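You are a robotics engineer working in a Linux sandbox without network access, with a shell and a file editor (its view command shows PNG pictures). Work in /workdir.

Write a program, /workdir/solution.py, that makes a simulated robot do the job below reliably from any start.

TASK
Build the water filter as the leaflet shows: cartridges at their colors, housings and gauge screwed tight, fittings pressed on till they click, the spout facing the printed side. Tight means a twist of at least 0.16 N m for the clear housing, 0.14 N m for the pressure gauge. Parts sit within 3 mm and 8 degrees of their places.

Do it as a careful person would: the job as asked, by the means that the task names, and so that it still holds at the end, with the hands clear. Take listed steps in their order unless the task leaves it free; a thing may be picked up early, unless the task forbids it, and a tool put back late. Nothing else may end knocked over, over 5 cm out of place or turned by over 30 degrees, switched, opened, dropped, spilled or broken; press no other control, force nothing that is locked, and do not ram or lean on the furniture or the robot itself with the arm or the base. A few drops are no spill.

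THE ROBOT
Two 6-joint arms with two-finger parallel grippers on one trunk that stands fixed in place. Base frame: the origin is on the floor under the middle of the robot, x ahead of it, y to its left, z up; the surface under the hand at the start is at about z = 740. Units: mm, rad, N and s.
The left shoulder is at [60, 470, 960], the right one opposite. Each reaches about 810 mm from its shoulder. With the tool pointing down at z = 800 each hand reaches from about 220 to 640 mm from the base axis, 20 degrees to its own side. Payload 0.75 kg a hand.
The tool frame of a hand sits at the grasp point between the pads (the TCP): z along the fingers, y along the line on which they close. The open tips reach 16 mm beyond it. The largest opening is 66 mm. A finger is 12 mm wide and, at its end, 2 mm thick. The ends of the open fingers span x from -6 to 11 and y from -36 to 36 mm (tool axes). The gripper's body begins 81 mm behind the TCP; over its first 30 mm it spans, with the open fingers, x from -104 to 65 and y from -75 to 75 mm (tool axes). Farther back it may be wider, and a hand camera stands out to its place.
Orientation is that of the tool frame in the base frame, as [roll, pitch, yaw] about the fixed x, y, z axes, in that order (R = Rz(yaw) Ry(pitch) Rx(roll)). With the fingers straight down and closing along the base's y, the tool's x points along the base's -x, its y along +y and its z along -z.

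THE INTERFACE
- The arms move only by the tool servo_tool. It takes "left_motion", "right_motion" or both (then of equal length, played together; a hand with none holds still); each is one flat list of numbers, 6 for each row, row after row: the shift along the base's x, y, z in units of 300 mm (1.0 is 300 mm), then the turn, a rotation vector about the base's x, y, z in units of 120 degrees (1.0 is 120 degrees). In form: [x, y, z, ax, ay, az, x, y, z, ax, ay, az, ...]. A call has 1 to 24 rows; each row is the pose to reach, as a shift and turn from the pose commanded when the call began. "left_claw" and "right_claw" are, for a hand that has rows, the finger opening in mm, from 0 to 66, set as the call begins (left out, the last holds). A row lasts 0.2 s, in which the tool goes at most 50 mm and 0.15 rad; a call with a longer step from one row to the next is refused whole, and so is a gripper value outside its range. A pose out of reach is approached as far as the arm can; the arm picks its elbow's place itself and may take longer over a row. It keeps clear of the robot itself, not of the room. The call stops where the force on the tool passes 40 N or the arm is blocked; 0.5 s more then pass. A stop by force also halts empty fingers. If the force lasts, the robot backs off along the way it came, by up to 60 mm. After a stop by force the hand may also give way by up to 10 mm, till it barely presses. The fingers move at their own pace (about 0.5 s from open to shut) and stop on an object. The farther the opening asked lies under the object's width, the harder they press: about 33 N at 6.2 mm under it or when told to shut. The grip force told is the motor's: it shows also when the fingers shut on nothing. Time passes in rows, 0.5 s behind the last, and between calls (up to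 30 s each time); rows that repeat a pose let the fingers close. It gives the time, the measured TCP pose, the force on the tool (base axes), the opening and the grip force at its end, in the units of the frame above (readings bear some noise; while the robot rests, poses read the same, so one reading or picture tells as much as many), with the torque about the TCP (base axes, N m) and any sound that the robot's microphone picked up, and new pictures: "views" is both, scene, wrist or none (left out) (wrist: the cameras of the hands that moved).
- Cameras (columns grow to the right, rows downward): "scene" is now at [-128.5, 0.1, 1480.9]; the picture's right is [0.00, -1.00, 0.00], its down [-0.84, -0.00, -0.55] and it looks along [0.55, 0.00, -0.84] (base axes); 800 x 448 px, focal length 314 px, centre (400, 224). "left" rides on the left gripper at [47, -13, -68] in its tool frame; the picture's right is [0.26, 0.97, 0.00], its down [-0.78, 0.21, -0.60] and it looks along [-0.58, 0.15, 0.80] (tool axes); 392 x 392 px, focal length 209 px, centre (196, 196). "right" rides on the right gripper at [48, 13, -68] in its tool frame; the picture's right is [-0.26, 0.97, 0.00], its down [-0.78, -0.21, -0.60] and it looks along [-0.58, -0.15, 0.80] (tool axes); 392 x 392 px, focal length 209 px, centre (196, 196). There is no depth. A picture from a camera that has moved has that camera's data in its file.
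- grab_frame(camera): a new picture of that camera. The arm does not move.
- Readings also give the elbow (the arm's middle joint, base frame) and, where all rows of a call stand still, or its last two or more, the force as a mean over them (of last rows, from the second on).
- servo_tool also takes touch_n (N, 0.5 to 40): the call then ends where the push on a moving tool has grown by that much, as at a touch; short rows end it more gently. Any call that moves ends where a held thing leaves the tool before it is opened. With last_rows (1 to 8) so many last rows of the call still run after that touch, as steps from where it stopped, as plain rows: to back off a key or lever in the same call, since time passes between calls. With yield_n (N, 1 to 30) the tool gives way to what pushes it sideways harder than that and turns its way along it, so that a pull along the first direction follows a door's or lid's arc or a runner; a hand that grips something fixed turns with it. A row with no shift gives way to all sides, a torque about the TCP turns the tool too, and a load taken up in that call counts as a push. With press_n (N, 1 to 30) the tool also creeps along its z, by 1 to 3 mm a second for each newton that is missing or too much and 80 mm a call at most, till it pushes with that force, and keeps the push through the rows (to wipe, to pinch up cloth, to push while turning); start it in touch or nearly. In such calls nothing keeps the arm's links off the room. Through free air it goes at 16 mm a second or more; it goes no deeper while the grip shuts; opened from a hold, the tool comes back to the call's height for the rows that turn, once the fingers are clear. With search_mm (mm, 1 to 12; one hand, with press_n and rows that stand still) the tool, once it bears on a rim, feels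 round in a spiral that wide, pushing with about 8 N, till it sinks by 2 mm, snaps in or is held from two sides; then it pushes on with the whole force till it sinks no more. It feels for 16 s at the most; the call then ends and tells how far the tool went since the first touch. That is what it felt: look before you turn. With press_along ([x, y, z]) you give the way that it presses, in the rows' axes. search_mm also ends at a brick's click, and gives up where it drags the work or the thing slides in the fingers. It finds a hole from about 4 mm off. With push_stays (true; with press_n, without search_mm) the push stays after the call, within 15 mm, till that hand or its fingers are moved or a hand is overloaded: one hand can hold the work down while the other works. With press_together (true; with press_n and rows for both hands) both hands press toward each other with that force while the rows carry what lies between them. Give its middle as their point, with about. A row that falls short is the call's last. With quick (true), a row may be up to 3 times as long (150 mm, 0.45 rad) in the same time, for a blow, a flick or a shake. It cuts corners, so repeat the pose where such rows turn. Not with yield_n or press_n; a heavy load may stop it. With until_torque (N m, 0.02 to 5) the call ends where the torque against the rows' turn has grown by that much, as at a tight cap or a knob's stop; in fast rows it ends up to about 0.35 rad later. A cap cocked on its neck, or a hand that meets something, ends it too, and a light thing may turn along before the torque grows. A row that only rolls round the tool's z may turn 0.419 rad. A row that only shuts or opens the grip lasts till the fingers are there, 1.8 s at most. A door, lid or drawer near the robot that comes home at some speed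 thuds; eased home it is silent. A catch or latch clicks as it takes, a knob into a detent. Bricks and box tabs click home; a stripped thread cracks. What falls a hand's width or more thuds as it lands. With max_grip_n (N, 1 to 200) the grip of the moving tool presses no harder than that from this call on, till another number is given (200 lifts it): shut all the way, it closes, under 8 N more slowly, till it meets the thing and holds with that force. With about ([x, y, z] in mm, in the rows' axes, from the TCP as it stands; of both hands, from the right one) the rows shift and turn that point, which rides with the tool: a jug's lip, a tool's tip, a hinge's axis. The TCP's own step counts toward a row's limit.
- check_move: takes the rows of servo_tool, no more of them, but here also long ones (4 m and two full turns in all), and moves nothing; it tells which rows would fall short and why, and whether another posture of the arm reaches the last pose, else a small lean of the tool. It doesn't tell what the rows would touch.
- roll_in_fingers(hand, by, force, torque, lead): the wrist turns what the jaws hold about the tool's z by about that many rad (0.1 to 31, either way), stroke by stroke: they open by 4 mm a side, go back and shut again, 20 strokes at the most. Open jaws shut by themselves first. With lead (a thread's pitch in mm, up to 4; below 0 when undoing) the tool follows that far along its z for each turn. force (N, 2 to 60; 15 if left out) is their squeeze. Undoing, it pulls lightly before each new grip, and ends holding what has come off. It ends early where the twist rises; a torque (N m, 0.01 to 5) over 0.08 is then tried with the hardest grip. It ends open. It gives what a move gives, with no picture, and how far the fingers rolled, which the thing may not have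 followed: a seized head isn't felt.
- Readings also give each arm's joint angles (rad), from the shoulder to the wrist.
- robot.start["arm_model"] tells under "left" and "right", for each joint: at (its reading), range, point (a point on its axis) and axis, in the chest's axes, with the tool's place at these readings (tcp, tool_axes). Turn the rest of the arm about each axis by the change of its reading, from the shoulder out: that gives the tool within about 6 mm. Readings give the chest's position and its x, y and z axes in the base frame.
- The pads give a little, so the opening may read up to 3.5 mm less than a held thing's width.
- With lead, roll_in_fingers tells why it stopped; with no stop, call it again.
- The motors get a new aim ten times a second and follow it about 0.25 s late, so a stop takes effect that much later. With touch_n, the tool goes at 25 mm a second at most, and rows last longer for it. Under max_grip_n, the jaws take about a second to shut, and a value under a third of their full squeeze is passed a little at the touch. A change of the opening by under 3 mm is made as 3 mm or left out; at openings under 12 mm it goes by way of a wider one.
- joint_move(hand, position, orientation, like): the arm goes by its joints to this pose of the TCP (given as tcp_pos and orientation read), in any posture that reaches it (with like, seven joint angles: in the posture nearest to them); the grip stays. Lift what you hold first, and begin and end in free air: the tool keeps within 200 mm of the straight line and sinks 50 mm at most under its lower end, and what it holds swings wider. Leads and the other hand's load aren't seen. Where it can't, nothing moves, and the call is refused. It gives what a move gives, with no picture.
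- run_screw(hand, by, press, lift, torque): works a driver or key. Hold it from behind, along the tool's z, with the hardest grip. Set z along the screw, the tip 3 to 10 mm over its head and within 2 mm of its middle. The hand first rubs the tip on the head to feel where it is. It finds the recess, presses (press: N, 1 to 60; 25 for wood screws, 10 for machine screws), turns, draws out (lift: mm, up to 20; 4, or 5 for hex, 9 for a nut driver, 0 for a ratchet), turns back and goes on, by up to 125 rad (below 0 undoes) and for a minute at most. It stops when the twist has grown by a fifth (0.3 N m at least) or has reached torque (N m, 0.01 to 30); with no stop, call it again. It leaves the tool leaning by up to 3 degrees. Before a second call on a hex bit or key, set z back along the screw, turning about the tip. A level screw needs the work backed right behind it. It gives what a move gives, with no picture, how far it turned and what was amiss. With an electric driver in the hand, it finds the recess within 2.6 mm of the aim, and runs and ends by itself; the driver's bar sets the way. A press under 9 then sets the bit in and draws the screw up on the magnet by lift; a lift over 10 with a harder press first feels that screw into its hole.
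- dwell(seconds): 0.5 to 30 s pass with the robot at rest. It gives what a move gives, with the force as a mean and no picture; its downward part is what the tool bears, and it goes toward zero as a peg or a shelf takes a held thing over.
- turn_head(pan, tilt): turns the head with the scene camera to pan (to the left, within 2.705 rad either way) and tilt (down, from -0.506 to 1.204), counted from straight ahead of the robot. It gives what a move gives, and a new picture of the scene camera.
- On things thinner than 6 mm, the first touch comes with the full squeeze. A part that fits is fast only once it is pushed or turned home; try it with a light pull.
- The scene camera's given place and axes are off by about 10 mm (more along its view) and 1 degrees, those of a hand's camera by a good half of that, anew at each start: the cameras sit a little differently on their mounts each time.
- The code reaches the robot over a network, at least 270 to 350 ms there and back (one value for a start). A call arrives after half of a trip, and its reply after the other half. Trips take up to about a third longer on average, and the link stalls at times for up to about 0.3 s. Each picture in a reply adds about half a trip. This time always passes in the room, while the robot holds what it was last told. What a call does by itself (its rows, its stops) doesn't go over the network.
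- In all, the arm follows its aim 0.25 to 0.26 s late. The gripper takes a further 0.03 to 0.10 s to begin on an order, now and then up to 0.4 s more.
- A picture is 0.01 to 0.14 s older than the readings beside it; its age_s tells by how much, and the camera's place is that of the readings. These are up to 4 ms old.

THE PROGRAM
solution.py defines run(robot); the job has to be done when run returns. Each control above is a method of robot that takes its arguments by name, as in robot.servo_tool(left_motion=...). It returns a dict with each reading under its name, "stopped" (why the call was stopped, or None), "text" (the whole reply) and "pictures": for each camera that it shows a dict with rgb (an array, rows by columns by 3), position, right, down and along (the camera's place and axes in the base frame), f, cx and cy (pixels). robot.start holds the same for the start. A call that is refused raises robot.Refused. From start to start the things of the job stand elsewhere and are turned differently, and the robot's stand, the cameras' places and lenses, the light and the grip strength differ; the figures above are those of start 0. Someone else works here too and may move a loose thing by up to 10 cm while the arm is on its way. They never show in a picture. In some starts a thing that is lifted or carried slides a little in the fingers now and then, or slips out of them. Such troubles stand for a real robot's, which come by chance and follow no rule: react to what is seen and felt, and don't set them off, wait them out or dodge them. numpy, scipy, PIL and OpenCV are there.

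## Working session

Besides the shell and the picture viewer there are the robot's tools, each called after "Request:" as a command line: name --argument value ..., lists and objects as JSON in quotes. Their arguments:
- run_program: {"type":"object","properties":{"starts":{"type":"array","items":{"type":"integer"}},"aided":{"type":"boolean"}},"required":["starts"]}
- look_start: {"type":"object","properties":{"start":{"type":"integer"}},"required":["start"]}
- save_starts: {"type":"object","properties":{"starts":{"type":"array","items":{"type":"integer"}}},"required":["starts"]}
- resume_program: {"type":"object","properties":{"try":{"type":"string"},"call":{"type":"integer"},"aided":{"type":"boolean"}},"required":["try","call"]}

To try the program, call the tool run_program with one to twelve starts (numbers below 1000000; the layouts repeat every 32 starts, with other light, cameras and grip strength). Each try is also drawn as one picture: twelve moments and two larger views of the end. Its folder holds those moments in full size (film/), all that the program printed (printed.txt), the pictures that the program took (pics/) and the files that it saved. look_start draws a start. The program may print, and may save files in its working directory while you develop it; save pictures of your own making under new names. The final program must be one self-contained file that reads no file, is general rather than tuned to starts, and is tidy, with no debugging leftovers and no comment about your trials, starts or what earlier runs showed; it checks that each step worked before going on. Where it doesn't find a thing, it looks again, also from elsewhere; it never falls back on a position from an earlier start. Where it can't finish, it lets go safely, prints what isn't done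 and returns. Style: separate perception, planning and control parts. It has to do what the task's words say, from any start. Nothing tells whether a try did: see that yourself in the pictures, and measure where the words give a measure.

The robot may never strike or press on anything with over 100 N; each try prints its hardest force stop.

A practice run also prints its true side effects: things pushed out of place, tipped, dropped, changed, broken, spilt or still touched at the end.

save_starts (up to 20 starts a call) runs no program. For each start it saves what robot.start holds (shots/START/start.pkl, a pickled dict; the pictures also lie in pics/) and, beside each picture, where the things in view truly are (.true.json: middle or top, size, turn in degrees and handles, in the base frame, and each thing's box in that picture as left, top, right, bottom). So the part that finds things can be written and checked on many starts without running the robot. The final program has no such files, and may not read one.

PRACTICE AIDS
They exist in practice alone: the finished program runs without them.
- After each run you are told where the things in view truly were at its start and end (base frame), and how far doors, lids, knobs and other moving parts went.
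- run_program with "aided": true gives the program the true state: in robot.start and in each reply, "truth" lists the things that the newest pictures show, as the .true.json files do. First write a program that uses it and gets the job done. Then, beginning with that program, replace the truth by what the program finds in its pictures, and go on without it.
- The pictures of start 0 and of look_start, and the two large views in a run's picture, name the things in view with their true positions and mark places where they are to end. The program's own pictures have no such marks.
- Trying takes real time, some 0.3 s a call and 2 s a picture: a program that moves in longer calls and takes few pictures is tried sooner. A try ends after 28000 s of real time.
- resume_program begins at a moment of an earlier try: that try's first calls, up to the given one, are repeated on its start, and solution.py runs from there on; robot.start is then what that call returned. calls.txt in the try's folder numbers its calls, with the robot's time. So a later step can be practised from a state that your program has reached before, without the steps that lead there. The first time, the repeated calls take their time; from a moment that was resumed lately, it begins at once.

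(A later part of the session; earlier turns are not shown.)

Request:
run_program --starts '[216,217,218,219,220,221,222,223,224,225,226,227]' --aided true

```text
start 216: the program ran to its end; ended at 570 s after 253 calls; force stops 0; side effects: none; picture: runs/057_start216/film.png
truly, at the start (base frame, mm): filter base middle [378.0, 1.0, 775.0], turned 143.0 degrees; rubber seal middle [324.0, 275.0, 744.0], turned -154.0 degrees; white cartridge middle [665.0, 284.0, 785.0], turned 177.0 degrees; blue centering cap middle [595.0, -65.0, 748.0], turned 99.0 degrees; rubber seal middle [315.0, 196.0, 744.0], turned -123.0 degrees; black cartridge middle [486.0, 368.0, 785.0], turned 119.0 degrees; blue centering cap middle [283.0, 339.0, 748.0], turned -13.0 degrees; rubber seal middle [615.0, 498.0, 744.0], turned -75.0 degrees; orange cartridge middle [396.0, 280.0, 785.0], turned 111.0 degrees; blue centering cap middle [330.0, 450.0, 748.0], turned -23.0 degrees; inlet elbow middle [386.0, -216.0, 749.0], turned 172.0 degrees; red port cap middle [290.0, -334.0, 749.0], turned 175.0 degrees; green flow knob middle [464.0, -447.0, 751.0], turned -102.0 degrees; pressure gauge middle [439.0, -322.0, 756.0], turned 104.0 degrees; clear housing middle [520.0, -211.0, 768.0], turned -163.0 degrees; clear housing middle [562.0, -303.0, 768.0], turned 164.0 degrees
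truly, at the end (base frame, mm): filter base middle [365.0, 46.0, 775.0], turned 59.0 degrees; rubber seal middle [324.0, 275.0, 744.0], turned -154.0 degrees; white cartridge middle [665.0, 284.0, 785.0], turned 177.0 degrees; blue centering cap middle [595.0, -65.0, 748.0], turned 99.0 degrees; rubber seal middle [315.0, 197.0, 744.0], turned -122.0 degrees; black cartridge middle [486.0, 368.0, 785.0], turned 119.0 degrees; blue centering cap middle [283.0, 339.0, 748.0], turned -13.0 degrees; rubber seal middle [615.0, 498.0, 744.0], turned -75.0 degrees; orange cartridge middle [396.0, 280.0, 785.0], turned 111.0 degrees; blue centering cap middle [330.0, 450.0, 748.0], turned -23.0 degrees; inlet elbow middle [335.0, -91.0, 781.0], turned 64.0 degrees; red port cap middle [290.0, -334.0, 749.0], turned 175.0 degrees; green flow knob middle [464.0, -447.0, 751.0], turned -102.0 degrees; pressure gauge middle [439.0, -322.0, 756.0], turned 104.0 degrees; clear housing middle [520.0, -211.0, 768.0], turned -163.0 degrees; clear housing middle [562.0, -303.0, 768.0], turned 164.0 degrees
Not done, or not surely: red port cap, green flow knob, pressure gauge, rubber seal of stage 1, rubber seal of stage 2, rubber seal of stage 3, white cartridge of stage 1, black cartridge of stage 2, orange cartridge of stage 3, blue cap of stage 1, blue cap of stage 2, blue cap of stage 3, clear housing of stage 1, clear housing of stage 2, clear housing of stage 3, spout

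start 217: the program ran to its end; ended at 653 s after 306 calls; force stops 0; side effects: none; picture: runs/057_start217/film.png
truly, at the start (base frame, mm): filter base middle [378.0, 88.0, 775.0], turned -28.0 degrees; rubber seal middle [448.0, 262.0, 744.0], turned 35.0 degrees; white cartridge middle [434.0, 363.0, 785.0], turned 43.0 degrees; blue centering cap middle [309.0, 267.0, 748.0], turned -113.0 degrees; rubber seal middle [360.0, 516.0, 744.0], turned 79.0 degrees; black cartridge middle [569.0, 390.0, 785.0], turned 132.0 degrees; blue centering cap middle [352.0, 445.0, 748.0], turned -159.0 degrees; rubber seal middle [300.0, 344.0, 744.0], turned 74.0 degrees; orange cartridge middle [512.0, 277.0, 785.0], turned -146.0 degrees; blue centering cap middle [627.0, 476.0, 748.0], turned -94.0 degrees; inlet elbow middle [446.0, -116.0, 749.0], turned -60.0 degrees; red port cap middle [292.0, -74.0, 749.0], turned 158.0 degrees; green flow knob middle [349.0, -150.0, 751.0], turned -164.0 degrees; pressure gauge middle [480.0, -253.0, 756.0], turned -112.0 degrees; clear housing middle [652.0, -178.0, 768.0], turned -4.0 degrees; clear housing middle [663.0, -307.0, 768.0], turned 137.0 degrees
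truly, at the end (base frame, mm): filter base middle [356.0, 61.0, 775.0], turned 62.0 degrees; rubber seal middle [448.0, 262.0, 744.0], turned 35.0 degrees; white cartridge middle [434.0, 363.0, 785.0], turned 43.0 degrees; blue centering cap middle [309.0, 267.0, 748.0], turned -113.0 degrees; rubber seal middle [360.0, 516.0, 744.0], turned 79.0 degrees; black cartridge middle [569.0, 390.0, 785.0], turned 132.0 degrees; blue centering cap middle [352.0, 445.0, 748.0], turned -159.0 degrees; rubber seal middle [300.0, 344.0, 744.0], turned 74.0 degrees; orange cartridge middle [512.0, 277.0, 785.0], turned -146.0 degrees; blue centering cap middle [627.0, 476.0, 748.0], turned -94.0 degrees; inlet elbow middle [332.0, -77.0, 781.0], turned 61.0 degrees; red port cap middle [504.0, 599.0, 749.0], turned -97.0 degrees; green flow knob middle [349.0, -150.0, 751.0], turned -164.0 degrees; pressure gauge middle [480.0, -253.0, 756.0], turned -112.0 degrees; clear housing middle [652.0, -178.0, 768.0], turned -4.0 degrees; clear housing middle [663.0, -307.0, 768.0], turned 137.0 degrees
Not done, or not surely: red port cap, green flow knob, pressure gauge, rubber seal of stage 1, rubber seal of stage 2, rubber seal of stage 3, white cartridge of stage 1, black cartridge of stage 2, orange cartridge of stage 3, blue cap of stage 1, blue cap of stage 2, blue cap of stage 3, clear housing of stage 1, clear housing of stage 2, clear housing of stage 3, spout

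start 218: the program ran to its end; ended at 598 s after 276 calls; force stops 0; side effects: none; picture: runs/057_start218/film.png
truly, at the start (base frame, mm): filter base middle [540.0, -39.0, 775.0], turned 97.0 degrees; rubber seal middle [314.0, 323.0, 744.0], turned -40.0 degrees; white cartridge middle [637.0, 181.0, 785.0], turned -160.0 degrees; blue centering cap middle [427.0, 194.0, 748.0], turned 141.0 degrees; rubber seal middle [578.0, 264.0, 744.0], turned -153.0 degrees; black cartridge middle [504.0, 356.0, 785.0], turned 125.0 degrees; blue centering cap middle [281.0, -34.0, 748.0], turned 40.0 degrees; rubber seal middle [409.0, -43.0, 744.0], turned 110.0 degrees; orange cartridge middle [564.0, 204.0, 785.0], turned -17.0 degrees; blue centering cap middle [423.0, 281.0, 748.0], turned 41.0 degrees; inlet elbow middle [396.0, -182.0, 749.0], turned 11.0 degrees; red port cap middle [635.0, -384.0, 749.0], turned 89.0 degrees; green flow knob middle [298.0, -282.0, 751.0], turned -29.0 degrees; pressure gauge middle [473.0, -417.0, 756.0], turned -102.0 degrees; clear housing middle [473.0, -274.0, 768.0], turned 177.0 degrees; clear housing middle [640.0, -303.0, 805.0], turned -82.0 degrees
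truly, at the end (base frame, mm): filter base middle [342.0, -24.0, 775.0], turned 91.0 degrees; rubber seal middle [314.0, 323.0, 744.0], turned -40.0 degrees; white cartridge middle [637.0, 181.0, 785.0], turned -160.0 degrees; blue centering cap middle [427.0, 194.0, 748.0], turned 141.0 degrees; rubber seal middle [578.0, 264.0, 744.0], turned -153.0 degrees; black cartridge middle [504.0, 356.0, 785.0], turned 125.0 degrees; blue centering cap middle [361.0, -596.0, 748.0], turned 25.0 degrees; rubber seal middle [418.0, -506.0, 744.0], turned 66.0 degrees; orange cartridge middle [564.0, 204.0, 785.0], turned -17.0 degrees; blue centering cap middle [423.0, 281.0, 748.0], turned 41.0 degrees; inlet elbow middle [387.0, -156.0, 781.0], turned 91.0 degrees; red port cap middle [635.0, -384.0, 749.0], turned 89.0 degrees; green flow knob middle [298.0, -282.0, 751.0], turned -29.0 degrees; pressure gauge middle [473.0, -417.0, 756.0], turned -102.0 degrees; clear housing middle [473.0, -274.0, 768.0], turned 177.0 degrees; clear housing middle [640.0, -303.0, 805.0], turned -82.0 degrees
Not done, or not surely: red port cap, green flow knob, pressure gauge, rubber seal of stage 1, rubber seal of stage 2, rubber seal of stage 3, white cartridge of stage 1, black cartridge of stage 2, orange cartridge of stage 3, blue cap of stage 1, blue cap of stage 2, blue cap of stage 3, clear housing of stage 1, clear housing of stage 2, clear housing of stage 3, spout

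start 219: the program ran to its end; ended at 591 s after 264 calls; force stops 0; side effects: none; picture: runs/057_start219/film.png
truly, at the start (base frame, mm): filter base middle [587.0, 48.0, 775.0], turned 100.0 degrees; rubber seal middle [376.0, 177.0, 744.0], turned 31.0 degrees; white cartridge middle [640.0, 387.0, 785.0], turned 84.0 degrees; blue centering cap middle [383.0, 99.0, 748.0], turned 70.0 degrees; rubber seal middle [385.0, 267.0, 744.0], turned -160.0 degrees; black cartridge middle [729.0, 477.0, 785.0], turned 162.0 degrees; blue centering cap middle [558.0, 291.0, 748.0], turned -111.0 degrees; rubber seal middle [571.0, 523.0, 744.0], turned -92.0 degrees; orange cartridge middle [665.0, 296.0, 785.0], turned -41.0 degrees; blue centering cap middle [455.0, 404.0, 748.0], turned -68.0 degrees; inlet elbow middle [327.0, 11.0, 749.0], turned 23.0 degrees; red port cap middle [451.0, -40.0, 749.0], turned -117.0 degrees; green flow knob middle [393.0, 0.0, 751.0], turned 25.0 degrees; pressure gauge middle [368.0, -257.0, 756.0], turned 30.0 degrees; clear housing middle [541.0, -192.0, 805.0], turned -104.0 degrees; clear housing middle [687.0, -280.0, 768.0], turned 56.0 degrees
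truly, at the end (base frame, mm): filter base middle [487.0, 302.0, 775.0], turned 89.0 degrees; rubber seal middle [376.0, 177.0, 744.0], turned 31.0 degrees; white cartridge middle [640.0, 387.0, 785.0], turned 84.0 degrees; blue centering cap middle [383.0, 99.0, 748.0], turned 70.0 degrees; rubber seal middle [385.0, 267.0, 744.0], turned -160.0 degrees; black cartridge middle [729.0, 477.0, 785.0], turned 162.0 degrees; blue centering cap middle [481.0, 572.0, 748.0], turned -66.0 degrees; rubber seal middle [571.0, 523.0, 744.0], turned -92.0 degrees; orange cartridge middle [665.0, 296.0, 785.0], turned -41.0 degrees; blue centering cap middle [374.0, 602.0, 748.0], turned -23.0 degrees; inlet elbow middle [528.0, 168.0, 781.0], turned 89.0 degrees; red port cap middle [451.0, -40.0, 749.0], turned -117.0 degrees; green flow knob middle [390.0, -1.0, 751.0], turned 25.0 degrees; pressure gauge middle [368.0, -257.0, 756.0], turned 30.0 degrees; clear housing middle [541.0, -192.0, 805.0], turned -104.0 degrees; clear housing middle [687.0, -280.0, 768.0], turned 56.0 degrees
Not done, or not surely: red port cap, green flow knob, pressure gauge, rubber seal of stage 1, rubber seal of stage 2, rubber seal of stage 3, white cartridge of stage 1, black cartridge of stage 2, orange cartridge of stage 3, blue cap of stage 1, blue cap of stage 2, blue cap of stage 3, clear housing of stage 1, clear housing of stage 2, clear housing of stage 3, spout

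start 220: the program ran to its end; ended at 676 s after 302 calls; force stops 0; side effects: none; picture: runs/057_start220/film.png
truly, at the start (base frame, mm): filter base middle [453.0, -36.0, 775.0], turned -165.0 degrees; rubber seal middle [374.0, 283.0, 744.0], turned -102.0 degrees; white cartridge middle [452.0, 247.0, 785.0], turned -162.0 degrees; blue centering cap middle [657.0, 388.0, 748.0], turned 161.0 degrees; black cartridge middle [516.0, 373.0, 785.0], turned -132.0 degrees; blue centering cap middle [468.0, 122.0, 748.0], turned 78.0 degrees; rubber seal middle [343.0, 440.0, 744.0], turned -105.0 degrees; orange cartridge middle [570.0, 203.0, 785.0], turned -18.0 degrees; blue centering cap middle [626.0, 310.0, 748.0], turned 87.0 degrees; inlet elbow middle [627.0, -390.0, 749.0], turned -9.0 degrees; red port cap middle [450.0, -341.0, 749.0], turned -87.0 degrees; green flow knob middle [479.0, -187.0, 751.0], turned -2.0 degrees; pressure gauge middle [621.0, -303.0, 756.0], turned -38.0 degrees; clear housing middle [662.0, -219.0, 768.0], turned -9.0 degrees; clear housing middle [515.0, -294.0, 768.0], turned 90.0 degrees; clear housing middle [755.0, -425.0, 768.0], turned -140.0 degrees
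truly, at the end (base frame, mm): filter base middle [352.0, 40.0, 775.0], turned 97.0 degrees; rubber seal middle [374.0, 283.0, 744.0], turned -102.0 degrees; white cartridge middle [452.0, 247.0, 785.0], turned -162.0 degrees; blue centering cap middle [657.0, 388.0, 748.0], turned 161.0 degrees; black cartridge middle [516.0, 373.0, 785.0], turned -132.0 degrees; blue centering cap middle [468.0, 122.0, 748.0], turned 78.0 degrees; rubber seal middle [343.0, 440.0, 744.0], turned -105.0 degrees; orange cartridge middle [570.0, 203.0, 785.0], turned -18.0 degrees; blue centering cap middle [626.0, 310.0, 748.0], turned 87.0 degrees; inlet elbow middle [412.0, -86.0, 781.0], turned 97.0 degrees; red port cap middle [450.0, -341.0, 749.0], turned -87.0 degrees; green flow knob middle [479.0, -187.0, 751.0], turned -2.0 degrees; pressure gauge middle [621.0, -303.0, 756.0], turned -38.0 degrees; clear housing middle [662.0, -219.0, 768.0], turned -9.0 degrees; clear housing middle [515.0, -294.0, 768.0], turned 90.0 degrees; clear housing middle [755.0, -425.0, 768.0], turned -140.0 degrees
Not done, or not surely: red port cap, green flow knob, pressure gauge, rubber seal of stage 1, rubber seal of stage 2, rubber seal of stage 3, white cartridge of stage 1, black cartridge of stage 2, orange cartridge of stage 3, blue cap of stage 1, blue cap of stage 2, blue cap of stage 3, clear housing of stage 1, clear housing of stage 2, clear housing of stage 3, spout

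start 221: the program ran to its end; ended at 574 s after 264 calls; force stops 0; side effects: none; picture: runs/057_start221/film.png
truly, at the start (base frame, mm): filter base middle [496.0, 24.0, 775.0], turned 107.0 degrees; rubber seal middle [236.0, 290.0, 744.0], turned -5.0 degrees; white cartridge middle [654.0, 239.0, 785.0], turned 87.0 degrees; blue centering cap middle [317.0, 20.0, 748.0], turned -5.0 degrees; rubber seal middle [440.0, 242.0, 744.0], turned 11.0 degrees; black cartridge middle [503.0, 416.0, 785.0], turned -80.0 degrees; blue centering cap middle [291.0, 88.0, 748.0], turned 0.0 degrees; rubber seal middle [379.0, 287.0, 744.0], turned 36.0 degrees; orange cartridge middle [528.0, 237.0, 785.0], turned -114.0 degrees; blue centering cap middle [302.0, 189.0, 748.0], turned -76.0 degrees; inlet elbow middle [430.0, -206.0, 749.0], turned -31.0 degrees; red port cap middle [345.0, -129.0, 749.0], turned -66.0 degrees; green flow knob middle [363.0, -325.0, 751.0], turned -116.0 degrees; pressure gauge middle [303.0, -255.0, 756.0], turned 113.0 degrees; clear housing middle [542.0, -217.0, 768.0], turned 58.0 degrees; clear housing middle [593.0, -369.0, 768.0], turned -87.0 degrees
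truly, at the end (base frame, mm): filter base middle [370.0, -17.0, 775.0], turned 76.0 degrees; rubber seal middle [236.0, 290.0, 744.0], turned -5.0 degrees; white cartridge middle [654.0, 239.0, 785.0], turned 87.0 degrees; blue centering cap middle [326.0, -600.0, 748.0], turned -95.0 degrees; rubber seal middle [440.0, 242.0, 744.0], turned 11.0 degrees; black cartridge middle [503.0, 416.0, 785.0], turned -80.0 degrees; blue centering cap middle [291.0, 88.0, 748.0], turned 0.0 degrees; rubber seal middle [379.0, 287.0, 744.0], turned 36.0 degrees; orange cartridge middle [528.0, 237.0, 785.0], turned -114.0 degrees; blue centering cap middle [302.0, 189.0, 748.0], turned -76.0 degrees; inlet elbow middle [381.0, -156.0, 781.0], turned 76.0 degrees; red port cap middle [474.0, -359.0, 749.0], turned -96.0 degrees; green flow knob middle [363.0, -325.0, 751.0], turned -116.0 degrees; pressure gauge middle [303.0, -255.0, 756.0], turned 113.0 degrees; clear housing middle [542.0, -217.0, 768.0], turned 58.0 degrees; clear housing middle [593.0, -369.0, 768.0], turned -87.0 degrees
Not done, or not surely: red port cap, green flow knob, pressure gauge, rubber seal of stage 1, rubber seal of stage 2, rubber seal of stage 3, white cartridge of stage 1, black cartridge of stage 2, orange cartridge of stage 3, blue cap of stage 1, blue cap of stage 2, blue cap of stage 3, clear housing of stage 1, clear housing of stage 2, clear housing of stage 3, spout

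start 222: the program ran to its end; ended at 1605 s after 705 calls; force stops 0; side effects: none; picture: runs/057_start222/film.png
truly, at the start (base frame, mm): filter base middle [542.0, -45.0, 775.0], turned -92.0 degrees; rubber seal middle [309.0, 210.0, 744.0], turned 24.0 degrees; white cartridge middle [555.0, 203.0, 785.0], turned -13.0 degrees; blue centering cap middle [382.0, -53.0, 748.0], turned -167.0 degrees; rubber seal middle [647.0, 424.0, 744.0], turned 64.0 degrees; black cartridge middle [623.0, 279.0, 785.0], turned -8.0 degrees; blue centering cap middle [518.0, 301.0, 748.0], turned 105.0 degrees; rubber seal middle [659.0, 203.0, 744.0], turned 47.0 degrees; orange cartridge middle [403.0, 118.0, 785.0], turned 171.0 degrees; blue centering cap middle [372.0, 285.0, 748.0], turned -135.0 degrees; inlet elbow middle [429.0, -155.0, 749.0], turned -133.0 degrees; red port cap middle [305.0, -82.0, 749.0], turned -140.0 degrees; green flow knob middle [320.0, -376.0, 751.0], turned 61.0 degrees; pressure gauge middle [321.0, -285.0, 756.0], turned 92.0 degrees; clear housing middle [506.0, -282.0, 768.0], turned 97.0 degrees; clear housing middle [504.0, -417.0, 768.0], turned 13.0 degrees
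truly, at the end (base frame, mm): filter base middle [542.0, -45.0, 775.0], turned -92.0 degrees; rubber seal middle [309.0, 210.0, 744.0], turned 24.0 degrees; white cartridge middle [555.0, 203.0, 785.0], turned -13.0 degrees; blue centering cap middle [606.0, 541.0, 748.0], turned -92.0 degrees; rubber seal middle [647.0, 424.0, 744.0], turned 64.0 degrees; black cartridge middle [623.0, 279.0, 785.0], turned -8.0 degrees; blue centering cap middle [518.0, 301.0, 748.0], turned 105.0 degrees; rubber seal middle [659.0, 203.0, 744.0], turned 47.0 degrees; orange cartridge middle [403.0, 118.0, 785.0], turned 171.0 degrees; blue centering cap middle [372.0, 285.0, 748.0], turned -135.0 degrees; inlet elbow middle [429.0, -155.0, 749.0], turned -133.0 degrees; red port cap middle [520.0, -599.0, 749.0], turned 145.0 degrees; green flow knob middle [292.0, 77.0, 751.0], turned -180.0 degrees; pressure gauge middle [308.0, -479.0, 756.0], turned 62.0 degrees; clear housing middle [654.0, -603.0, 769.0], turned -90.0 degrees; clear housing middle [502.0, -437.0, 769.0], turned -150.0 degrees
Not done, or not surely: inlet elbow, red port cap, green flow knob, pressure gauge, rubber seal of stage 1, rubber seal of stage 2, rubber seal of stage 3, white cartridge of stage 1, black cartridge of stage 2, orange cartridge of stage 3, blue cap of stage 1, blue cap of stage 2, blue cap of stage 3, clear housing of stage 1, clear housing of stage 2, clear housing of stage 3, spout

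start 223: the program ran to its end; ended at 554 s after 257 calls; force stops 0; side effects: none; picture: runs/057_start223/film.png
truly, at the start (base frame, mm): filter base middle [472.0, 178.0, 775.0], turned -96.0 degrees; rubber seal middle [501.0, 537.0, 744.0], turned -122.0 degrees; white cartridge middle [608.0, 432.0, 785.0], turned -149.0 degrees; blue centering cap middle [327.0, 341.0, 748.0], turned 131.0 degrees; rubber seal middle [281.0, 205.0, 744.0], turned 74.0 degrees; black cartridge middle [305.0, 508.0, 785.0], turned 108.0 degrees; blue centering cap middle [279.0, 589.0, 748.0], turned 135.0 degrees; rubber seal middle [478.0, 481.0, 744.0], turned -27.0 degrees; orange cartridge middle [499.0, 399.0, 785.0], turned -5.0 degrees; blue centering cap middle [239.0, 350.0, 748.0], turned 103.0 degrees; inlet elbow middle [336.0, 38.0, 749.0], turned 107.0 degrees; red port cap middle [365.0, -145.0, 749.0], turned 24.0 degrees; green flow knob middle [390.0, -88.0, 751.0], turned 144.0 degrees; pressure gauge middle [307.0, -94.0, 756.0], turned -38.0 degrees; clear housing middle [524.0, -23.0, 768.0], turned 143.0 degrees; clear housing middle [580.0, -168.0, 768.0], turned -14.0 degrees
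truly, at the end (base frame, mm): filter base middle [453.0, 199.0, 775.0], turned -98.0 degrees; rubber seal middle [501.0, 537.0, 744.0], turned -122.0 degrees; white cartridge middle [608.0, 432.0, 785.0], turned -149.0 degrees; blue centering cap middle [327.0, 341.0, 748.0], turned 131.0 degrees; rubber seal middle [281.0, 205.0, 744.0], turned 74.0 degrees; black cartridge middle [305.0, 508.0, 785.0], turned 108.0 degrees; blue centering cap middle [279.0, 589.0, 748.0], turned 135.0 degrees; rubber seal middle [478.0, 481.0, 744.0], turned -27.0 degrees; orange cartridge middle [499.0, 399.0, 785.0], turned -5.0 degrees; blue centering cap middle [239.0, 350.0, 748.0], turned 103.0 degrees; inlet elbow middle [427.0, 336.0, 781.0], turned -97.0 degrees; red port cap middle [365.0, -145.0, 749.0], turned 24.0 degrees; green flow knob middle [390.0, -88.0, 751.0], turned 144.0 degrees; pressure gauge middle [307.0, -94.0, 756.0], turned -38.0 degrees; clear housing middle [524.0, -23.0, 768.0], turned 143.0 degrees; clear housing middle [580.0, -168.0, 768.0], turned -14.0 degrees
Not done, or not surely: red port cap, green flow knob, pressure gauge, rubber seal of stage 1, rubber seal of stage 2, rubber seal of stage 3, white cartridge of stage 1, black cartridge of stage 2, orange cartridge of stage 3, blue cap of stage 1, blue cap of stage 2, blue cap of stage 3, clear housing of stage 1, clear housing of stage 2, clear housing of stage 3, spout

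start 224: the program ran to its end; ended at 617 s after 279 calls; force stops 0; side effects: none; picture: runs/057_start224/film.png
truly, at the start (base frame, mm): filter base middle [432.0, 57.0, 775.0], turned -90.0 degrees; rubber seal middle [306.0, 459.0, 744.0], turned -147.0 degrees; white cartridge middle [601.0, 367.0, 785.0], turned 104.0 degrees; blue centering cap middle [289.0, 189.0, 748.0], turned -48.0 degrees; rubber seal middle [408.0, 413.0, 744.0], turned 44.0 degrees; black cartridge middle [635.0, 476.0, 785.0], turned 85.0 degrees; blue centering cap middle [351.0, 335.0, 748.0], turned -115.0 degrees; rubber seal middle [271.0, 365.0, 744.0], turned 120.0 degrees; orange cartridge middle [609.0, 170.0, 785.0], turned -153.0 degrees; blue centering cap middle [513.0, 328.0, 748.0], turned 21.0 degrees; inlet elbow middle [235.0, 102.0, 749.0], turned -106.0 degrees; red port cap middle [288.0, 48.0, 749.0], turned -126.0 degrees; green flow knob middle [309.0, -224.0, 751.0], turned -172.0 degrees; pressure gauge middle [396.0, -260.0, 756.0], turned 146.0 degrees; clear housing middle [599.0, -63.0, 768.0], turned 103.0 degrees; clear housing middle [666.0, -195.0, 768.0], turned -10.0 degrees
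truly, at the end (base frame, mm): filter base middle [411.0, 147.0, 775.0], turned -110.0 degrees; rubber seal middle [306.0, 459.0, 744.0], turned -147.0 degrees; white cartridge middle [601.0, 367.0, 785.0], turned 104.0 degrees; blue centering cap middle [289.0, 189.0, 748.0], turned -48.0 degrees; rubber seal middle [408.0, 413.0, 744.0], turned 44.0 degrees; black cartridge middle [635.0, 476.0, 785.0], turned 85.0 degrees; blue centering cap middle [351.0, 335.0, 748.0], turned -115.0 degrees; rubber seal middle [271.0, 365.0, 744.0], turned 120.0 degrees; orange cartridge middle [609.0, 170.0, 785.0], turned -153.0 degrees; blue centering cap middle [513.0, 328.0, 748.0], turned 21.0 degrees; inlet elbow middle [415.0, 286.0, 781.0], turned -113.0 degrees; red port cap middle [288.0, 48.0, 749.0], turned -126.0 degrees; green flow knob middle [309.0, -224.0, 751.0], turned -172.0 degrees; pressure gauge middle [396.0, -260.0, 756.0], turned 146.0 degrees; clear housing middle [599.0, -63.0, 768.0], turned 103.0 degrees; clear housing middle [666.0, -195.0, 768.0], turned -10.0 degrees
Not done, or not surely: red port cap, green flow knob, pressure gauge, rubber seal of stage 1, rubber seal of stage 2, rubber seal of stage 3, white cartridge of stage 1, black cartridge of stage 2, orange cartridge of stage 3, blue cap of stage 1, blue cap of stage 2, blue cap of stage 3, clear housing of stage 1, clear housing of stage 2, clear housing of stage 3, spout

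start 225: the program ran to its end; ended at 674 s after 315 calls; force stops 0; side effects: none; picture: runs/057_start225/film.png
truly, at the start (base frame, mm): filter base middle [479.0, -22.0, 775.0], turned 90.0 degrees; rubber seal middle [359.0, 66.0, 744.0], turned -109.0 degrees; white cartridge middle [670.0, 235.0, 785.0], turned -91.0 degrees; blue centering cap middle [622.0, 14.0, 748.0], turned 171.0 degrees; rubber seal middle [412.0, 159.0, 744.0], turned -4.0 degrees; black cartridge middle [638.0, 517.0, 785.0], turned -148.0 degrees; blue centering cap middle [506.0, 291.0, 748.0], turned 7.0 degrees; rubber seal middle [359.0, 215.0, 744.0], turned 110.0 degrees; orange cartridge middle [526.0, 219.0, 785.0], turned 51.0 degrees; blue centering cap middle [630.0, 370.0, 748.0], turned 87.0 degrees; inlet elbow middle [341.0, -77.0, 749.0], turned 48.0 degrees; red port cap middle [455.0, -232.0, 749.0], turned -111.0 degrees; green flow knob middle [346.0, 2.0, 751.0], turned 5.0 degrees; pressure gauge middle [579.0, -228.0, 756.0], turned 129.0 degrees; clear housing middle [633.0, -126.0, 768.0], turned 176.0 degrees; clear housing middle [728.0, -257.0, 768.0], turned -133.0 degrees
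truly, at the end (base frame, mm): filter base middle [395.0, -26.0, 775.0], turned 87.0 degrees; rubber seal middle [499.0, -541.0, 744.0], turned -140.0 degrees; white cartridge middle [670.0, 235.0, 785.0], turned -91.0 degrees; blue centering cap middle [622.0, 14.0, 748.0], turned 171.0 degrees; rubber seal middle [412.0, 159.0, 744.0], turned -4.0 degrees; black cartridge middle [638.0, 517.0, 785.0], turned -148.0 degrees; blue centering cap middle [506.0, 291.0, 748.0], turned 7.0 degrees; rubber seal middle [359.0, 215.0, 744.0], turned 110.0 degrees; orange cartridge middle [526.0, 219.0, 785.0], turned 51.0 degrees; blue centering cap middle [630.0, 370.0, 748.0], turned 87.0 degrees; inlet elbow middle [431.0, -161.0, 781.0], turned 85.0 degrees; red port cap middle [455.0, -232.0, 749.0], turned -111.0 degrees; green flow knob middle [513.0, 435.0, 751.0], turned -10.0 degrees; pressure gauge middle [579.0, -228.0, 756.0], turned 129.0 degrees; clear housing middle [633.0, -126.0, 768.0], turned 176.0 degrees; clear housing middle [728.0, -257.0, 768.0], turned -133.0 degrees
Not done, or not surely: red port cap, green flow knob, pressure gauge, rubber seal of stage 1, rubber seal of stage 2, rubber seal of stage 3, white cartridge of stage 1, black cartridge of stage 2, orange cartridge of stage 3, blue cap of stage 1, blue cap of stage 2, blue cap of stage 3, clear housing of stage 1, clear housing of stage 2, clear housing of stage 3, spout

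start 226: the program ran to its end; ended at 912 s after 410 calls; force stops 0; side effects: none; picture: runs/057_start226/film.png
truly, at the start (base frame, mm): filter base middle [483.0, 32.0, 775.0], turned -11.0 degrees; rubber seal middle [337.0, 189.0, 744.0], turned 138.0 degrees; white cartridge middle [436.0, 535.0, 785.0], turned 54.0 degrees; blue centering cap middle [479.0, 275.0, 748.0], turned 50.0 degrees; rubber seal middle [399.0, 189.0, 744.0], turned 178.0 degrees; black cartridge middle [661.0, 556.0, 785.0], turned -9.0 degrees; blue centering cap middle [363.0, 299.0, 748.0], turned 68.0 degrees; rubber seal middle [546.0, 669.0, 744.0], turned 33.0 degrees; orange cartridge middle [619.0, 349.0, 785.0], turned 136.0 degrees; blue centering cap middle [323.0, 570.0, 748.0], turned -141.0 degrees; inlet elbow middle [459.0, 207.0, 749.0], turned -16.0 degrees; red port cap middle [292.0, -270.0, 749.0], turned -154.0 degrees; green flow knob middle [324.0, -192.0, 751.0], turned -170.0 degrees; pressure gauge middle [435.0, -110.0, 756.0], turned -16.0 degrees; clear housing middle [706.0, -150.0, 768.0], turned 137.0 degrees; clear housing middle [545.0, -154.0, 768.0], turned -75.0 degrees
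truly, at the end (base frame, mm): filter base middle [391.0, 44.0, 775.0], turned 64.0 degrees; rubber seal middle [335.0, 438.0, 744.0], turned 165.0 degrees; white cartridge middle [436.0, 535.0, 785.0], turned 54.0 degrees; blue centering cap middle [479.0, 275.0, 748.0], turned 50.0 degrees; rubber seal middle [545.0, 515.0, 744.0], turned -152.0 degrees; black cartridge middle [661.0, 556.0, 785.0], turned -9.0 degrees; blue centering cap middle [363.0, 299.0, 748.0], turned 68.0 degrees; rubber seal middle [546.0, 669.0, 744.0], turned 33.0 degrees; orange cartridge middle [619.0, 349.0, 785.0], turned 136.0 degrees; blue centering cap middle [323.0, 570.0, 748.0], turned -141.0 degrees; inlet elbow middle [373.0, -94.0, 781.0], turned 64.0 degrees; red port cap middle [292.0, -270.0, 749.0], turned -154.0 degrees; green flow knob middle [324.0, -192.0, 751.0], turned -170.0 degrees; pressure gauge middle [435.0, -110.0, 756.0], turned -16.0 degrees; clear housing middle [706.0, -150.0, 768.0], turned 137.0 degrees; clear housing middle [545.0, -154.0, 768.0], turned -75.0 degrees
Not done, or not surely: red port cap, green flow knob, pressure gauge, rubber seal of stage 1, rubber seal of stage 2, rubber seal of stage 3, white cartridge of stage 1, black cartridge of stage 2, orange cartridge of stage 3, blue cap of stage 1, blue cap of stage 2, blue cap of stage 3, clear housing of stage 1, clear housing of stage 2, clear housing of stage 3, spout

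start 227: the program ran to its end; ended at 624 s after 276 calls; force stops 0; side effects: none; picture: runs/057_start227/film.png
truly, at the start (base frame, mm): filter base middle [429.0, -41.0, 775.0], turned 175.0 degrees; rubber seal middle [589.0, 182.0, 744.0], turned -179.0 degrees; white cartridge middle [389.0, 231.0, 785.0], turned -54.0 degrees; blue centering cap middle [269.0, 103.0, 748.0], turned 14.0 degrees; rubber seal middle [426.0, 349.0, 744.0], turned -48.0 degrees; black cartridge middle [266.0, 304.0, 785.0], turned 88.0 degrees; blue centering cap middle [523.0, 255.0, 748.0], turned -27.0 degrees; rubber seal middle [272.0, 230.0, 744.0], turned 73.0 degrees; orange cartridge middle [497.0, 165.0, 785.0], turned -12.0 degrees; blue centering cap middle [518.0, 345.0, 748.0], turned -41.0 degrees; inlet elbow middle [361.0, -155.0, 749.0], turned -10.0 degrees; red port cap middle [245.0, -256.0, 749.0], turned 28.0 degrees; green flow knob middle [288.0, -187.0, 751.0], turned -142.0 degrees; pressure gauge middle [502.0, -337.0, 756.0], turned -65.0 degrees; clear housing middle [554.0, -209.0, 768.0], turned 50.0 degrees; clear housing middle [651.0, -329.0, 768.0], turned -170.0 degrees
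truly, at the end (base frame, mm): filter base middle [358.0, 14.0, 775.0], turned 58.0 degrees; white cartridge middle [389.0, 231.0, 785.0], turned -54.0 degrees; blue centering cap middle [654.0, 392.0, 748.0], turned 164.0 degrees; rubber seal middle [426.0, 349.0, 744.0], turned -48.0 degrees; black cartridge middle [266.0, 304.0, 785.0], turned 88.0 degrees; blue centering cap middle [523.0, 255.0, 748.0], turned -27.0 degrees; rubber seal middle [272.0, 230.0, 744.0], turned 73.0 degrees; orange cartridge middle [497.0, 165.0, 785.0], turned -12.0 degrees; blue centering cap middle [518.0, 345.0, 748.0], turned -41.0 degrees; inlet elbow middle [325.0, -122.0, 781.0], turned 56.0 degrees; red port cap middle [245.0, -256.0, 749.0], turned 28.0 degrees; green flow knob middle [288.0, -187.0, 751.0], turned -142.0 degrees; pressure gauge middle [502.0, -337.0, 756.0], turned -65.0 degrees; clear housing middle [554.0, -209.0, 768.0], turned 50.0 degrees; clear housing middle [651.0, -329.0, 768.0], turned -170.0 degrees; clear housing middle [591.0, -437.0, 768.0], turned 156.0 degrees
Not done, or not surely: red port cap, green flow knob, pressure gauge, rubber seal of stage 1, rubber seal of stage 2, rubber seal of stage 3, white cartridge of stage 1, black cartridge of stage 2, orange cartridge of stage 3, blue cap of stage 1, blue cap of stage 2, blue cap of stage 3, clear housing of stage 1, clear housing of stage 2, clear housing of stage 3, spout
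```

```bash
cd /workdir; grep -E '^(STEP|  pick|  drag|!!|  STOCK|  calibrated|ERR|    dragged)' runs/057_start222/t.txt | cut -c1-190 | head -90
```

```text
  calibrated {'left': 6, 'right': 6} [36 p13 183s]
STEP inlet elbow    [57 p19 339s]
  pick blue cap left cost 5.1 grasp 8 w 22 lean 10>10 to [610. 540.] rest 0 [64 p21 372s]
STEP inlet elbow    [84 p23 396s]
  pick red port cap right cost 2.8 grasp 19 w 20.04826894736544 lean 0>0 to [ 520. -600.] rest 0 [90 p25 437s]
STEP inlet elbow    [107 p27 460s]
  pick pressure gauge right cost 3.9 grasp 19 w 40.09653789473088 lean 0>0 to [ 310. -480.] rest 0 [112 p29 479s]
STEP inlet elbow    [127 p31 497s]
  pick clear housing right cost 33.7 grasp 129 w 56.5 lean 10>10 to [ 589.6 -600. ] rest 1 [133 p33 525s]
STEP inlet elbow    [151 p35 560s]
  pick green flow knob right cost 2.9 grasp 18 w 31.67626493683739 lean 10>10 to [ 295. -375.] rest 0 [156 p37 583s]
STEP inlet elbow    [173 p39 599s]
  pick green flow knob right cost 3.0 grasp 18 w 31.67626493683739 lean 10>10 to [295.  75.] rest 0 [178 p41 618s]
STEP inlet elbow    [204 p43 651s]
  pick clear housing right cost 32.9 grasp 21 w 57.6 lean 0>0 to [ 364.6 -405. ] rest 1 [210 p45 674s]
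STEP inlet elbow    [234 p47 700s]
  pick clear housing right cost 32.9 grasp 21 w 57.6 lean 0>0 to [ 523.6 -400.6] rest 1 [239 p49 721s]
STEP inlet elbow    [256 p51 741s]
  pick clear housing right cost 32.9 grasp 95 w 56.5 lean 0>0 to [ 495.4 -405. ] rest 1 [264 p54 769s]
STEP inlet elbow    [283 p56 797s]
  pick clear housing right cost 32.9 grasp 121 w 56.5 lean 0>0 to [ 537.7 -491.6] rest 1 [288 p58 816s]
STEP inlet elbow    [304 p60 839s]
  pick green flow knob right cost 3.0 grasp 20 w 31.67626493683739 lean 10>10 to [ 295. -375.] rest 0 [310 p62 859s]
STEP inlet elbow    [327 p64 885s]
  pick green flow knob right cost 3.0 grasp 18 w 31.67626493683739 lean 10>10 to [295.  75.] rest 0 [332 p66 901s]
STEP inlet elbow    [354 p68 927s]
  pick green flow knob right cost 3.0 grasp 20 w 31.67626493683739 lean 10>10 to [ 295. -375.] rest 0 [361 p70 949s]
STEP inlet elbow    [377 p72 972s]
  pick green flow knob right cost 3.0 grasp 18 w 31.67626493683739 lean 10>10 to [295.  75.] rest 0 [382 p74 989s]
STEP inlet elbow    [404 p76 1014s]
  pick green flow knob right cost 3.0 grasp 20 w 31.67626493683739 lean 10>10 to [ 295. -375.] rest 0 [411 p78 1035s]
STEP inlet elbow    [433 p80 1059s]
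  pick green flow knob right cost 3.0 grasp 18 w 31.67626493683739 lean 10>10 to [295.  75.] rest 0 [438 p82 1078s]
STEP inlet elbow    [464 p84 1106s]
  pick green flow knob right cost 3.0 grasp 20 w 31.67626493683739 lean 10>10 to [ 295. -375.] rest 0 [471 p86 1127s]
STEP inlet elbow    [489 p88 1150s]
  pick green flow knob right cost 3.0 grasp 18 w 31.67626493683739 lean 10>10 to [295.  75.] rest 0 [494 p90 1168s]
STEP inlet elbow    [520 p92 1198s]
  pick green flow knob right cost 3.0 grasp 20 w 31.67626493683739 lean 10>10 to [ 295. -375.] rest 0 [527 p94 1218s]
STEP inlet elbow    [549 p96 1244s]
  pick green flow knob right cost 3.0 grasp 18 w 31.67626493683739 lean 10>10 to [295.  75.] rest 0 [554 p98 1262s]
STEP inlet elbow    [572 p100 1283s]
  pick green flow knob right cost 3.0 grasp 20 w 31.67626493683739 lean 10>10 to [ 295. -375.] rest 0 [579 p102 1304s]
STEP inlet elbow    [602 p104 1327s]
  pick green flow knob right cost 3.0 grasp 18 w 31.67626493683739 lean 10>10 to [295.  75.] rest 0 [607 p106 1344s]
STEP inlet elbow    [640 p108 1378s]
  pick green flow knob right cost 3.0 grasp 20 w 31.67626493683739 lean 10>10 to [ 295. -375.] rest 0 [647 p110 1398s]
STEP inlet elbow    [674 p112 1419s]
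  pick green flow knob right cost 3.0 grasp 18 w 31.67626493683739 lean 10>10 to [295.  75.] rest 0 [679 p114 1437s]
!! Not done, or not surely: inlet elbow, red port cap, green flow knob, pressure gauge, rubber seal of stage 1, rubber seal of stage 2, rubber seal of stage 3, white cartridge of stage 1, bl
```

```bash
cd /workdir; for s in 216 217 218 219 220 221 223 224 225 226 227; do echo "== $s"; sed -n '/^ERR/,$p' runs/057_start$s/t.txt | grep -E 'ERR|measure|press |!! Mishap|gripped' | sed 's/inlet elbow //; s/est-true \[[^]]*\]//; s/ err \[.*//; s/ft \[.*//' | cut -c1-130; done; sed -n '283,400p' src/32_planner.py
```

```text
== 216
ERR 14.0
    measure p35 ok share 0.93 n42 [ 0.  -0.1 -0.1 -0.5 -0.4  9.1]  tilt 0/1 Tyaw 13
    gripped w 19.3
    measure p37 ok share 0.91 n41 [ 0.  -0.1  0.  -0.3 -0.7  2.5]  tilt 0/1 Tyaw 5
    press True dz -1.2 F 24.0 
    measure p39 ok share 0.89 n41 [-0.  -0.2 -0.  -0.2 -0.8  2.9]  tilt 0/1 Tyaw 5
== 217
ERR -14.0
    measure p41 ok share 0.92 n36 [  0.   -0.2   0.2  -0.1  -0.3 -13.2]  tilt 0/0 Tyaw -14
    gripped w 19.4
    measure p43 ok share 0.90 n36 [ 0.1 -0.2  0.3  0.2 -0.4  0.1]  tilt 0/0 Tyaw -1
    press True dz -1.0 F 27.2 
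    measure p45 ok share 0.91 n42 [ 0.2 -0.1  0.4 -0.1 -0.1 -1.4]  tilt 0/0 Tyaw -1
== 218
ERR 8.0
    measure p43 ok share 0.95 n41 [-0.1 -0.1  0.1 -0.7  0.2  7.8]  tilt 0/1 Tyaw 9
    gripped w 19.4
    measure p45 ok share 0.90 n37 [-0.2 -0.   0.2 -0.8 -0.1  0.9]  tilt 0/1 Tyaw 0
    press True dz -1.4 F 21.8 
    measure p47 ok share 0.93 n39 [-0.1 -0.1 -0.  -0.7  0.4 -0.9]  tilt 0/1 Tyaw 0
== 219
ERR -8.0
    measure p38 ok share 0.97 n37 [ 0.2  0.   0.9 -0.1  0.1 -5.7]  tilt 0/0 Tyaw -7
    gripped w 19.4
    measure p40 ok share 0.97 n35 [ 0.2 -0.   1.   0.2 -0.1  2.4]  tilt 0/0 Tyaw 0
    press True dz -1.5 F 23.3 
    measure p42 ok share 0.97 n32 [ 0.1  0.   0.6  0.  -0.   0.5]  tilt 0/0 Tyaw 0
== 220
ERR 25.0
    measure p37 ok share 0.95 n41 [ 0.1  0.1  0.2 -0.2 -0.2 22.1]  tilt 0/0 Tyaw 23
    gripped w 19.7
    measure p39 ok share 0.94 n34 [-0.1  0.2  0.3 -0.8 -0.5  0.4]  tilt 0/1 Tyaw 0
    press True dz -1.2 F 23.1 
    measure p41 ok share 0.93 n40 [-0.1 -0.2  0.4 -0.2 -0.   0.2]  tilt 0/0 Tyaw 0
== 221
ERR -25.0
    measure p39 ok share 0.91 n42 [ -0.   -0.1   0.3  -0.1  -0.4 -25. ]  tilt 0/0 Tyaw -25
    gripped w 19.4
    measure p41 ok share 0.94 n44 [-0.  -0.1  0.1 -0.5 -0.2 -1. ]  tilt 0/1 Tyaw 0
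    press True dz -0.9 F 23.7 
    measure p43 ok share 0.94 n44 [-0.  -0.1  0.3 -0.5 -0.1 -1.1]  tilt 0/1 Tyaw 0
== 223
ERR -5.0
    measure p35 ok share 0.90 n36 [ 0.2  0.1  0.3 -0.1  0.2 -3.6]  tilt 0/0 Tyaw -4
    gripped w 19.4
    measure p37 ok share 0.87 n34 [ 0.2 -0.   1.2 -0.7 -0.2 -3.2]  tilt 0/1 Tyaw -1
    gripped w 19.4
    measure p39 ok share 0.84 n31 [ 0.1  0.1  0.9 -0.6  0.  -1. ]  tilt 0/1 Tyaw 1
    press True dz -1.4 F 17.9 
    measure p41 ok share 0.81 n26 [ 0.2 -0.   0.7  0.1  0.3  1.2]  tilt 0/0 Tyaw 1
== 224
ERR 40.0
    measure p38 ok share 0.92 n36 [ 0.  -0.2  0.4  0.8 -0.3 42. ]  tilt 0/1 Tyaw 41
    gripped w 19.4
    measure p40 ok share 0.95 n38 [ 0.2 -0.4  0.8  1.  -0.1 14.8]  tilt 0/1 Tyaw 12
    gripped w 19.4
    measure p42 ok share 0.93 n38 [ 0.  -0.2  0.1  0.1 -0.2 -2. ]  tilt 0/0 Tyaw -3
    press True dz -1.0 F 21.4 
    measure p44 ok share 0.95 n40 [ 0.1 -0.3  0.5  0.6 -0.4 -0.2]  tilt 0/1 Tyaw -3
== 225
ERR -40.0
    measure p38 ok share 0.93 n42 [ -0.1  -0.2  -0.1  -0.2  -0.6 -40.1]  tilt 0/1 Tyaw -41
    gripped w 19.2
    measure p40 ok share 1.00 n50 [ 0.  -0.1  0.3 -0.2 -0.2 -9.7]  tilt 0/0 Tyaw -11
    gripped w 19.4
    measure p42 ok share 0.96 n49 [-0.  -0.1 -0.1 -0.6  0.1 -1.5]  tilt 0/1 Tyaw -1
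    press True dz -1.1 F 14.5 
    measure p44 ok share 0.98 n50 [ 0.2 -0.2  0.4 -0.2 -0.1 -1. ]  tilt 0/0 Tyaw -2
== 226
ERR 11.0
    measure p50 ok share 0.92 n36 [ 0.1 -0.1  0.3 -0.3  0.2  8.8]  tilt 0/0 Tyaw 11
    gripped w 19.5
    measure p52 ok share 0.95 n37 [ 0.1 -0.1  0.2 -0.1 -0.2  3.1]  tilt 0/0 Tyaw 3
    gripped w 19.5
    measure p54 ok share 0.95 n36 [ 0.  -0.1  0.2  0.  -0.2  0.2]  tilt 0/0 Tyaw 0
    press True dz -1.1 F 19.7 
    measure p56 ok share 0.92 n36 [ 0.2 -0.1  0.6  0.  -0.1  0.2]  tilt 0/0 Tyaw 0
== 227
ERR -11.0
    measure p38 ok share 0.89 n33 [ 0.1 -0.1  0.6 -0.  -0.2 -8.4]  tilt 0/0 Tyaw -11
    gripped w 19.6
    measure p40 ok share 0.92 n36 [ 0.1 -0.1  0.8  0.1 -0.2 -1.1]  tilt 0/0 Tyaw -2
    press True dz -1.1 F 26.1 
    measure p42 ok share 0.89 n34 [ 0.1 -0.1  0.6  0.  -0.3  1.3]  tilt 0/0 Tyaw -2
    def calibration_postures(self, hand, relief, count):
        """Views of the base that together tell most about the arm's errors."""
        candidates = self.viewpoints(hand, carry(self.calibration.base, (0, 0, PLATE_TOP)), relief)[:120]
        weights = [self.calibration.sensitivity(lambda: self.calibration.camera(hand, q)) / np.repeat((0.5, 0.003), 3)[:, None]
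                   for q in candidates]
        covariance, chosen = np.diag(Calibration.PRIOR ** 2), []
        for _ in range(min(count, len(candidates))):
            k = np.argmax([np.linalg.det(np.eye(6) + A @ covariance @ A.T) for A in weights])
            A = weights[k]
            covariance = covariance - covariance @ A.T @ np.linalg.solve(np.eye(6) + A @ covariance @ A.T, A @ covariance)
            chosen.append(candidates[k])
        return sorted(chosen, key=lambda q: q[5])

    # ---- where the base should stand

    def base_costs(self, bases, places):
        """How hard the open steps would be with the base at each of these poses."""
        total = np.zeros(len(bases))
        for place in places:
            at = carry(bases, (*place.xy, 0))
            total += ((290 - at[:, 0]).clip(0) / 20) ** 2
            total += ((110 - np.abs(carry(inverse(self.world.leaflet.pose), at)[:, 0])).clip(0) / 40) ** 2
            if place.kind is SPOUT:
                tools = [rot_z(turn * DEG) @ grasp.tool for grasp in grasps_of(SPOUT) for turn in (-8, 0, 8)
                         if grasp.final and grasp.tool[1, 2] < 0 and abs(grasp.tool[0, 2]) < 0.01]
                poses, relief = bases[:, None] @ place.mount(place.release) @ tools, Relief(self.world.leaflet.pieces)
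                total += 2 * np.min([self.pose_costs(hand, poses, 56, relief, 40, 0) for hand in HANDS], (0, 2)).clip(0, 25)
                continue
            sources = [thing.pose[:2, 3] for thing in self.world.loose(place.kind)]
            upright = 520 if place.kind is HOUSING else 545
            limit = upright + {HOUSING: 42, GAUGE: 25}.get(place.kind, 130)
            costs = []
            for hand in HANDS:
                shoulder = SHOULDER[hand][:2, 3]
                reach = length(at[:, :2] - shoulder)
                relay = np.mean([np.clip((length(source - shoulder) - 580) / 60, 0, 2.5) for source in sources] or [0])
                costs.append(((reach - upright + 15).clip(0) / 60) ** 2 + relay * (1 if place.kind.usual == 1 else 0.4)
                             + (reach > limit) * (15 + (reach - limit) / 10))
            total += np.min(costs, 0)
        corners = carry(bases, [(x, y, 0) for x in (-150, 150) for y in (-68, 68)])
        return np.where((self.world.lies_on_table(corners, 12) & (corners[..., 0] > 215)).all(1), total, 1e4)

    def base_drags(self, places):
        """Ways to drag the base to a better place: (poses on the way, parts that are in the way), best first."""
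        base, shifts = self.calibration.base, np.arange(-260, 261, 20.0)
        steps = np.array(list(product(shifts, shifts, np.arange(-120, 121, 10) * DEG)))
        pivot = carry(base, (*POSTS[1], 0))

        def dragged(step):
            return pose(*pivot) @ pose(step[..., 0], step[..., 1]) @ rot_z(step[..., 2]) @ pose(*-pivot) @ base

        gains = min(self.base_costs(base[None], places)[0], 300) - self.base_costs(dragged(steps), places) - (
            3 + length(steps[:, :2]) / 100 + 1.5 * np.abs(steps[:, 2]))
        things = self.world.loose() + [self.world.leaflet]
        skins = [carry(thing.pose, thing.kind.skin) for thing in things]
        skins = [skin[skin[:, 2] < skin[:, 2].min() + 80][:, :3] for skin in skins]
        skins = [skin[np.unique(np.round(skin[:, :2] / 10), axis=0, return_index=True)[1]] for skin in skins]
        firsts = np.cumsum([0] + [len(skin) for skin in skins[:-1]])
        points = np.vstack(skins)
        needed = np.minimum(base_gaps(base[None], points)[0] - 3, 18)
        ranked = []
        for k in np.argsort(-gains)[:2500]:
            if gains[k] <= max([0] + sorted(item[0] for item in ranked)[-40:-39]):
                break
            way = dragged(steps[k] * np.linspace(0, 1, 9)[:, None])
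            hit = np.add.reduceat((base_gaps(way, points) < needed).any(0), firsts) > 0
            blockers = [thing for thing, flag in zip(things, hit) if flag]
            if not hit[-1] and gains[k] > 3 * len(blockers):
                ranked.append((gains[k] - 3 * len(blockers), way, blockers))
        return [item[1:] for item in sorted(ranked, key=lambda item: -item[0])[:40]]

    def base_grasp(self, way, without):
        """The hand and grasp to drag the base along these poses, or None."""
        grasps = grasps_of(BASE)
        tools = np.array([grasp.tool for grasp in grasps])
        here, around = self.relief(*without), self.relief(self.world.base, *without)
        costs = np.array([self.pose_costs(hand, way[0] @ tools, MAX_OPENING, here) for hand in HANDS])
        costs += np.abs(carry(tools, PAD)[:, 0]) / 40
        for h, hand in enumerate(HANDS):
            alive = np.flatnonzero(np.isfinite(costs[h]))
            poses = way[::2, None] @ tools[alive]
            q = np.nan_to_num(self.calibration.joints(hand, poses))
            costs[h, alive] += self.pose_costs(hand, poses, MAX_OPENING, around).mean(0) + 6 * (1.05 - q[..., 2].min(0)).clip(0)
            costs[h, alive[(np.abs(np.diff(q, axis=0)) > 1).any((0, 2))]] = np.inf
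        h, g = np.unravel_index(costs.argmin(), costs.shape)
        return (HANDS[h], grasps[g]) if np.isfinite(costs[h, g]) else None


def base_gaps(bases, points):
    """Distances of points from the base plate, for each of its poses."""
    beyond = np.abs(carry(inverse(bases), points)[..., :2]) - (150, 68)
    return length(beyond.clip(0)) + beyond.max(-1).clip(None, 0)
```

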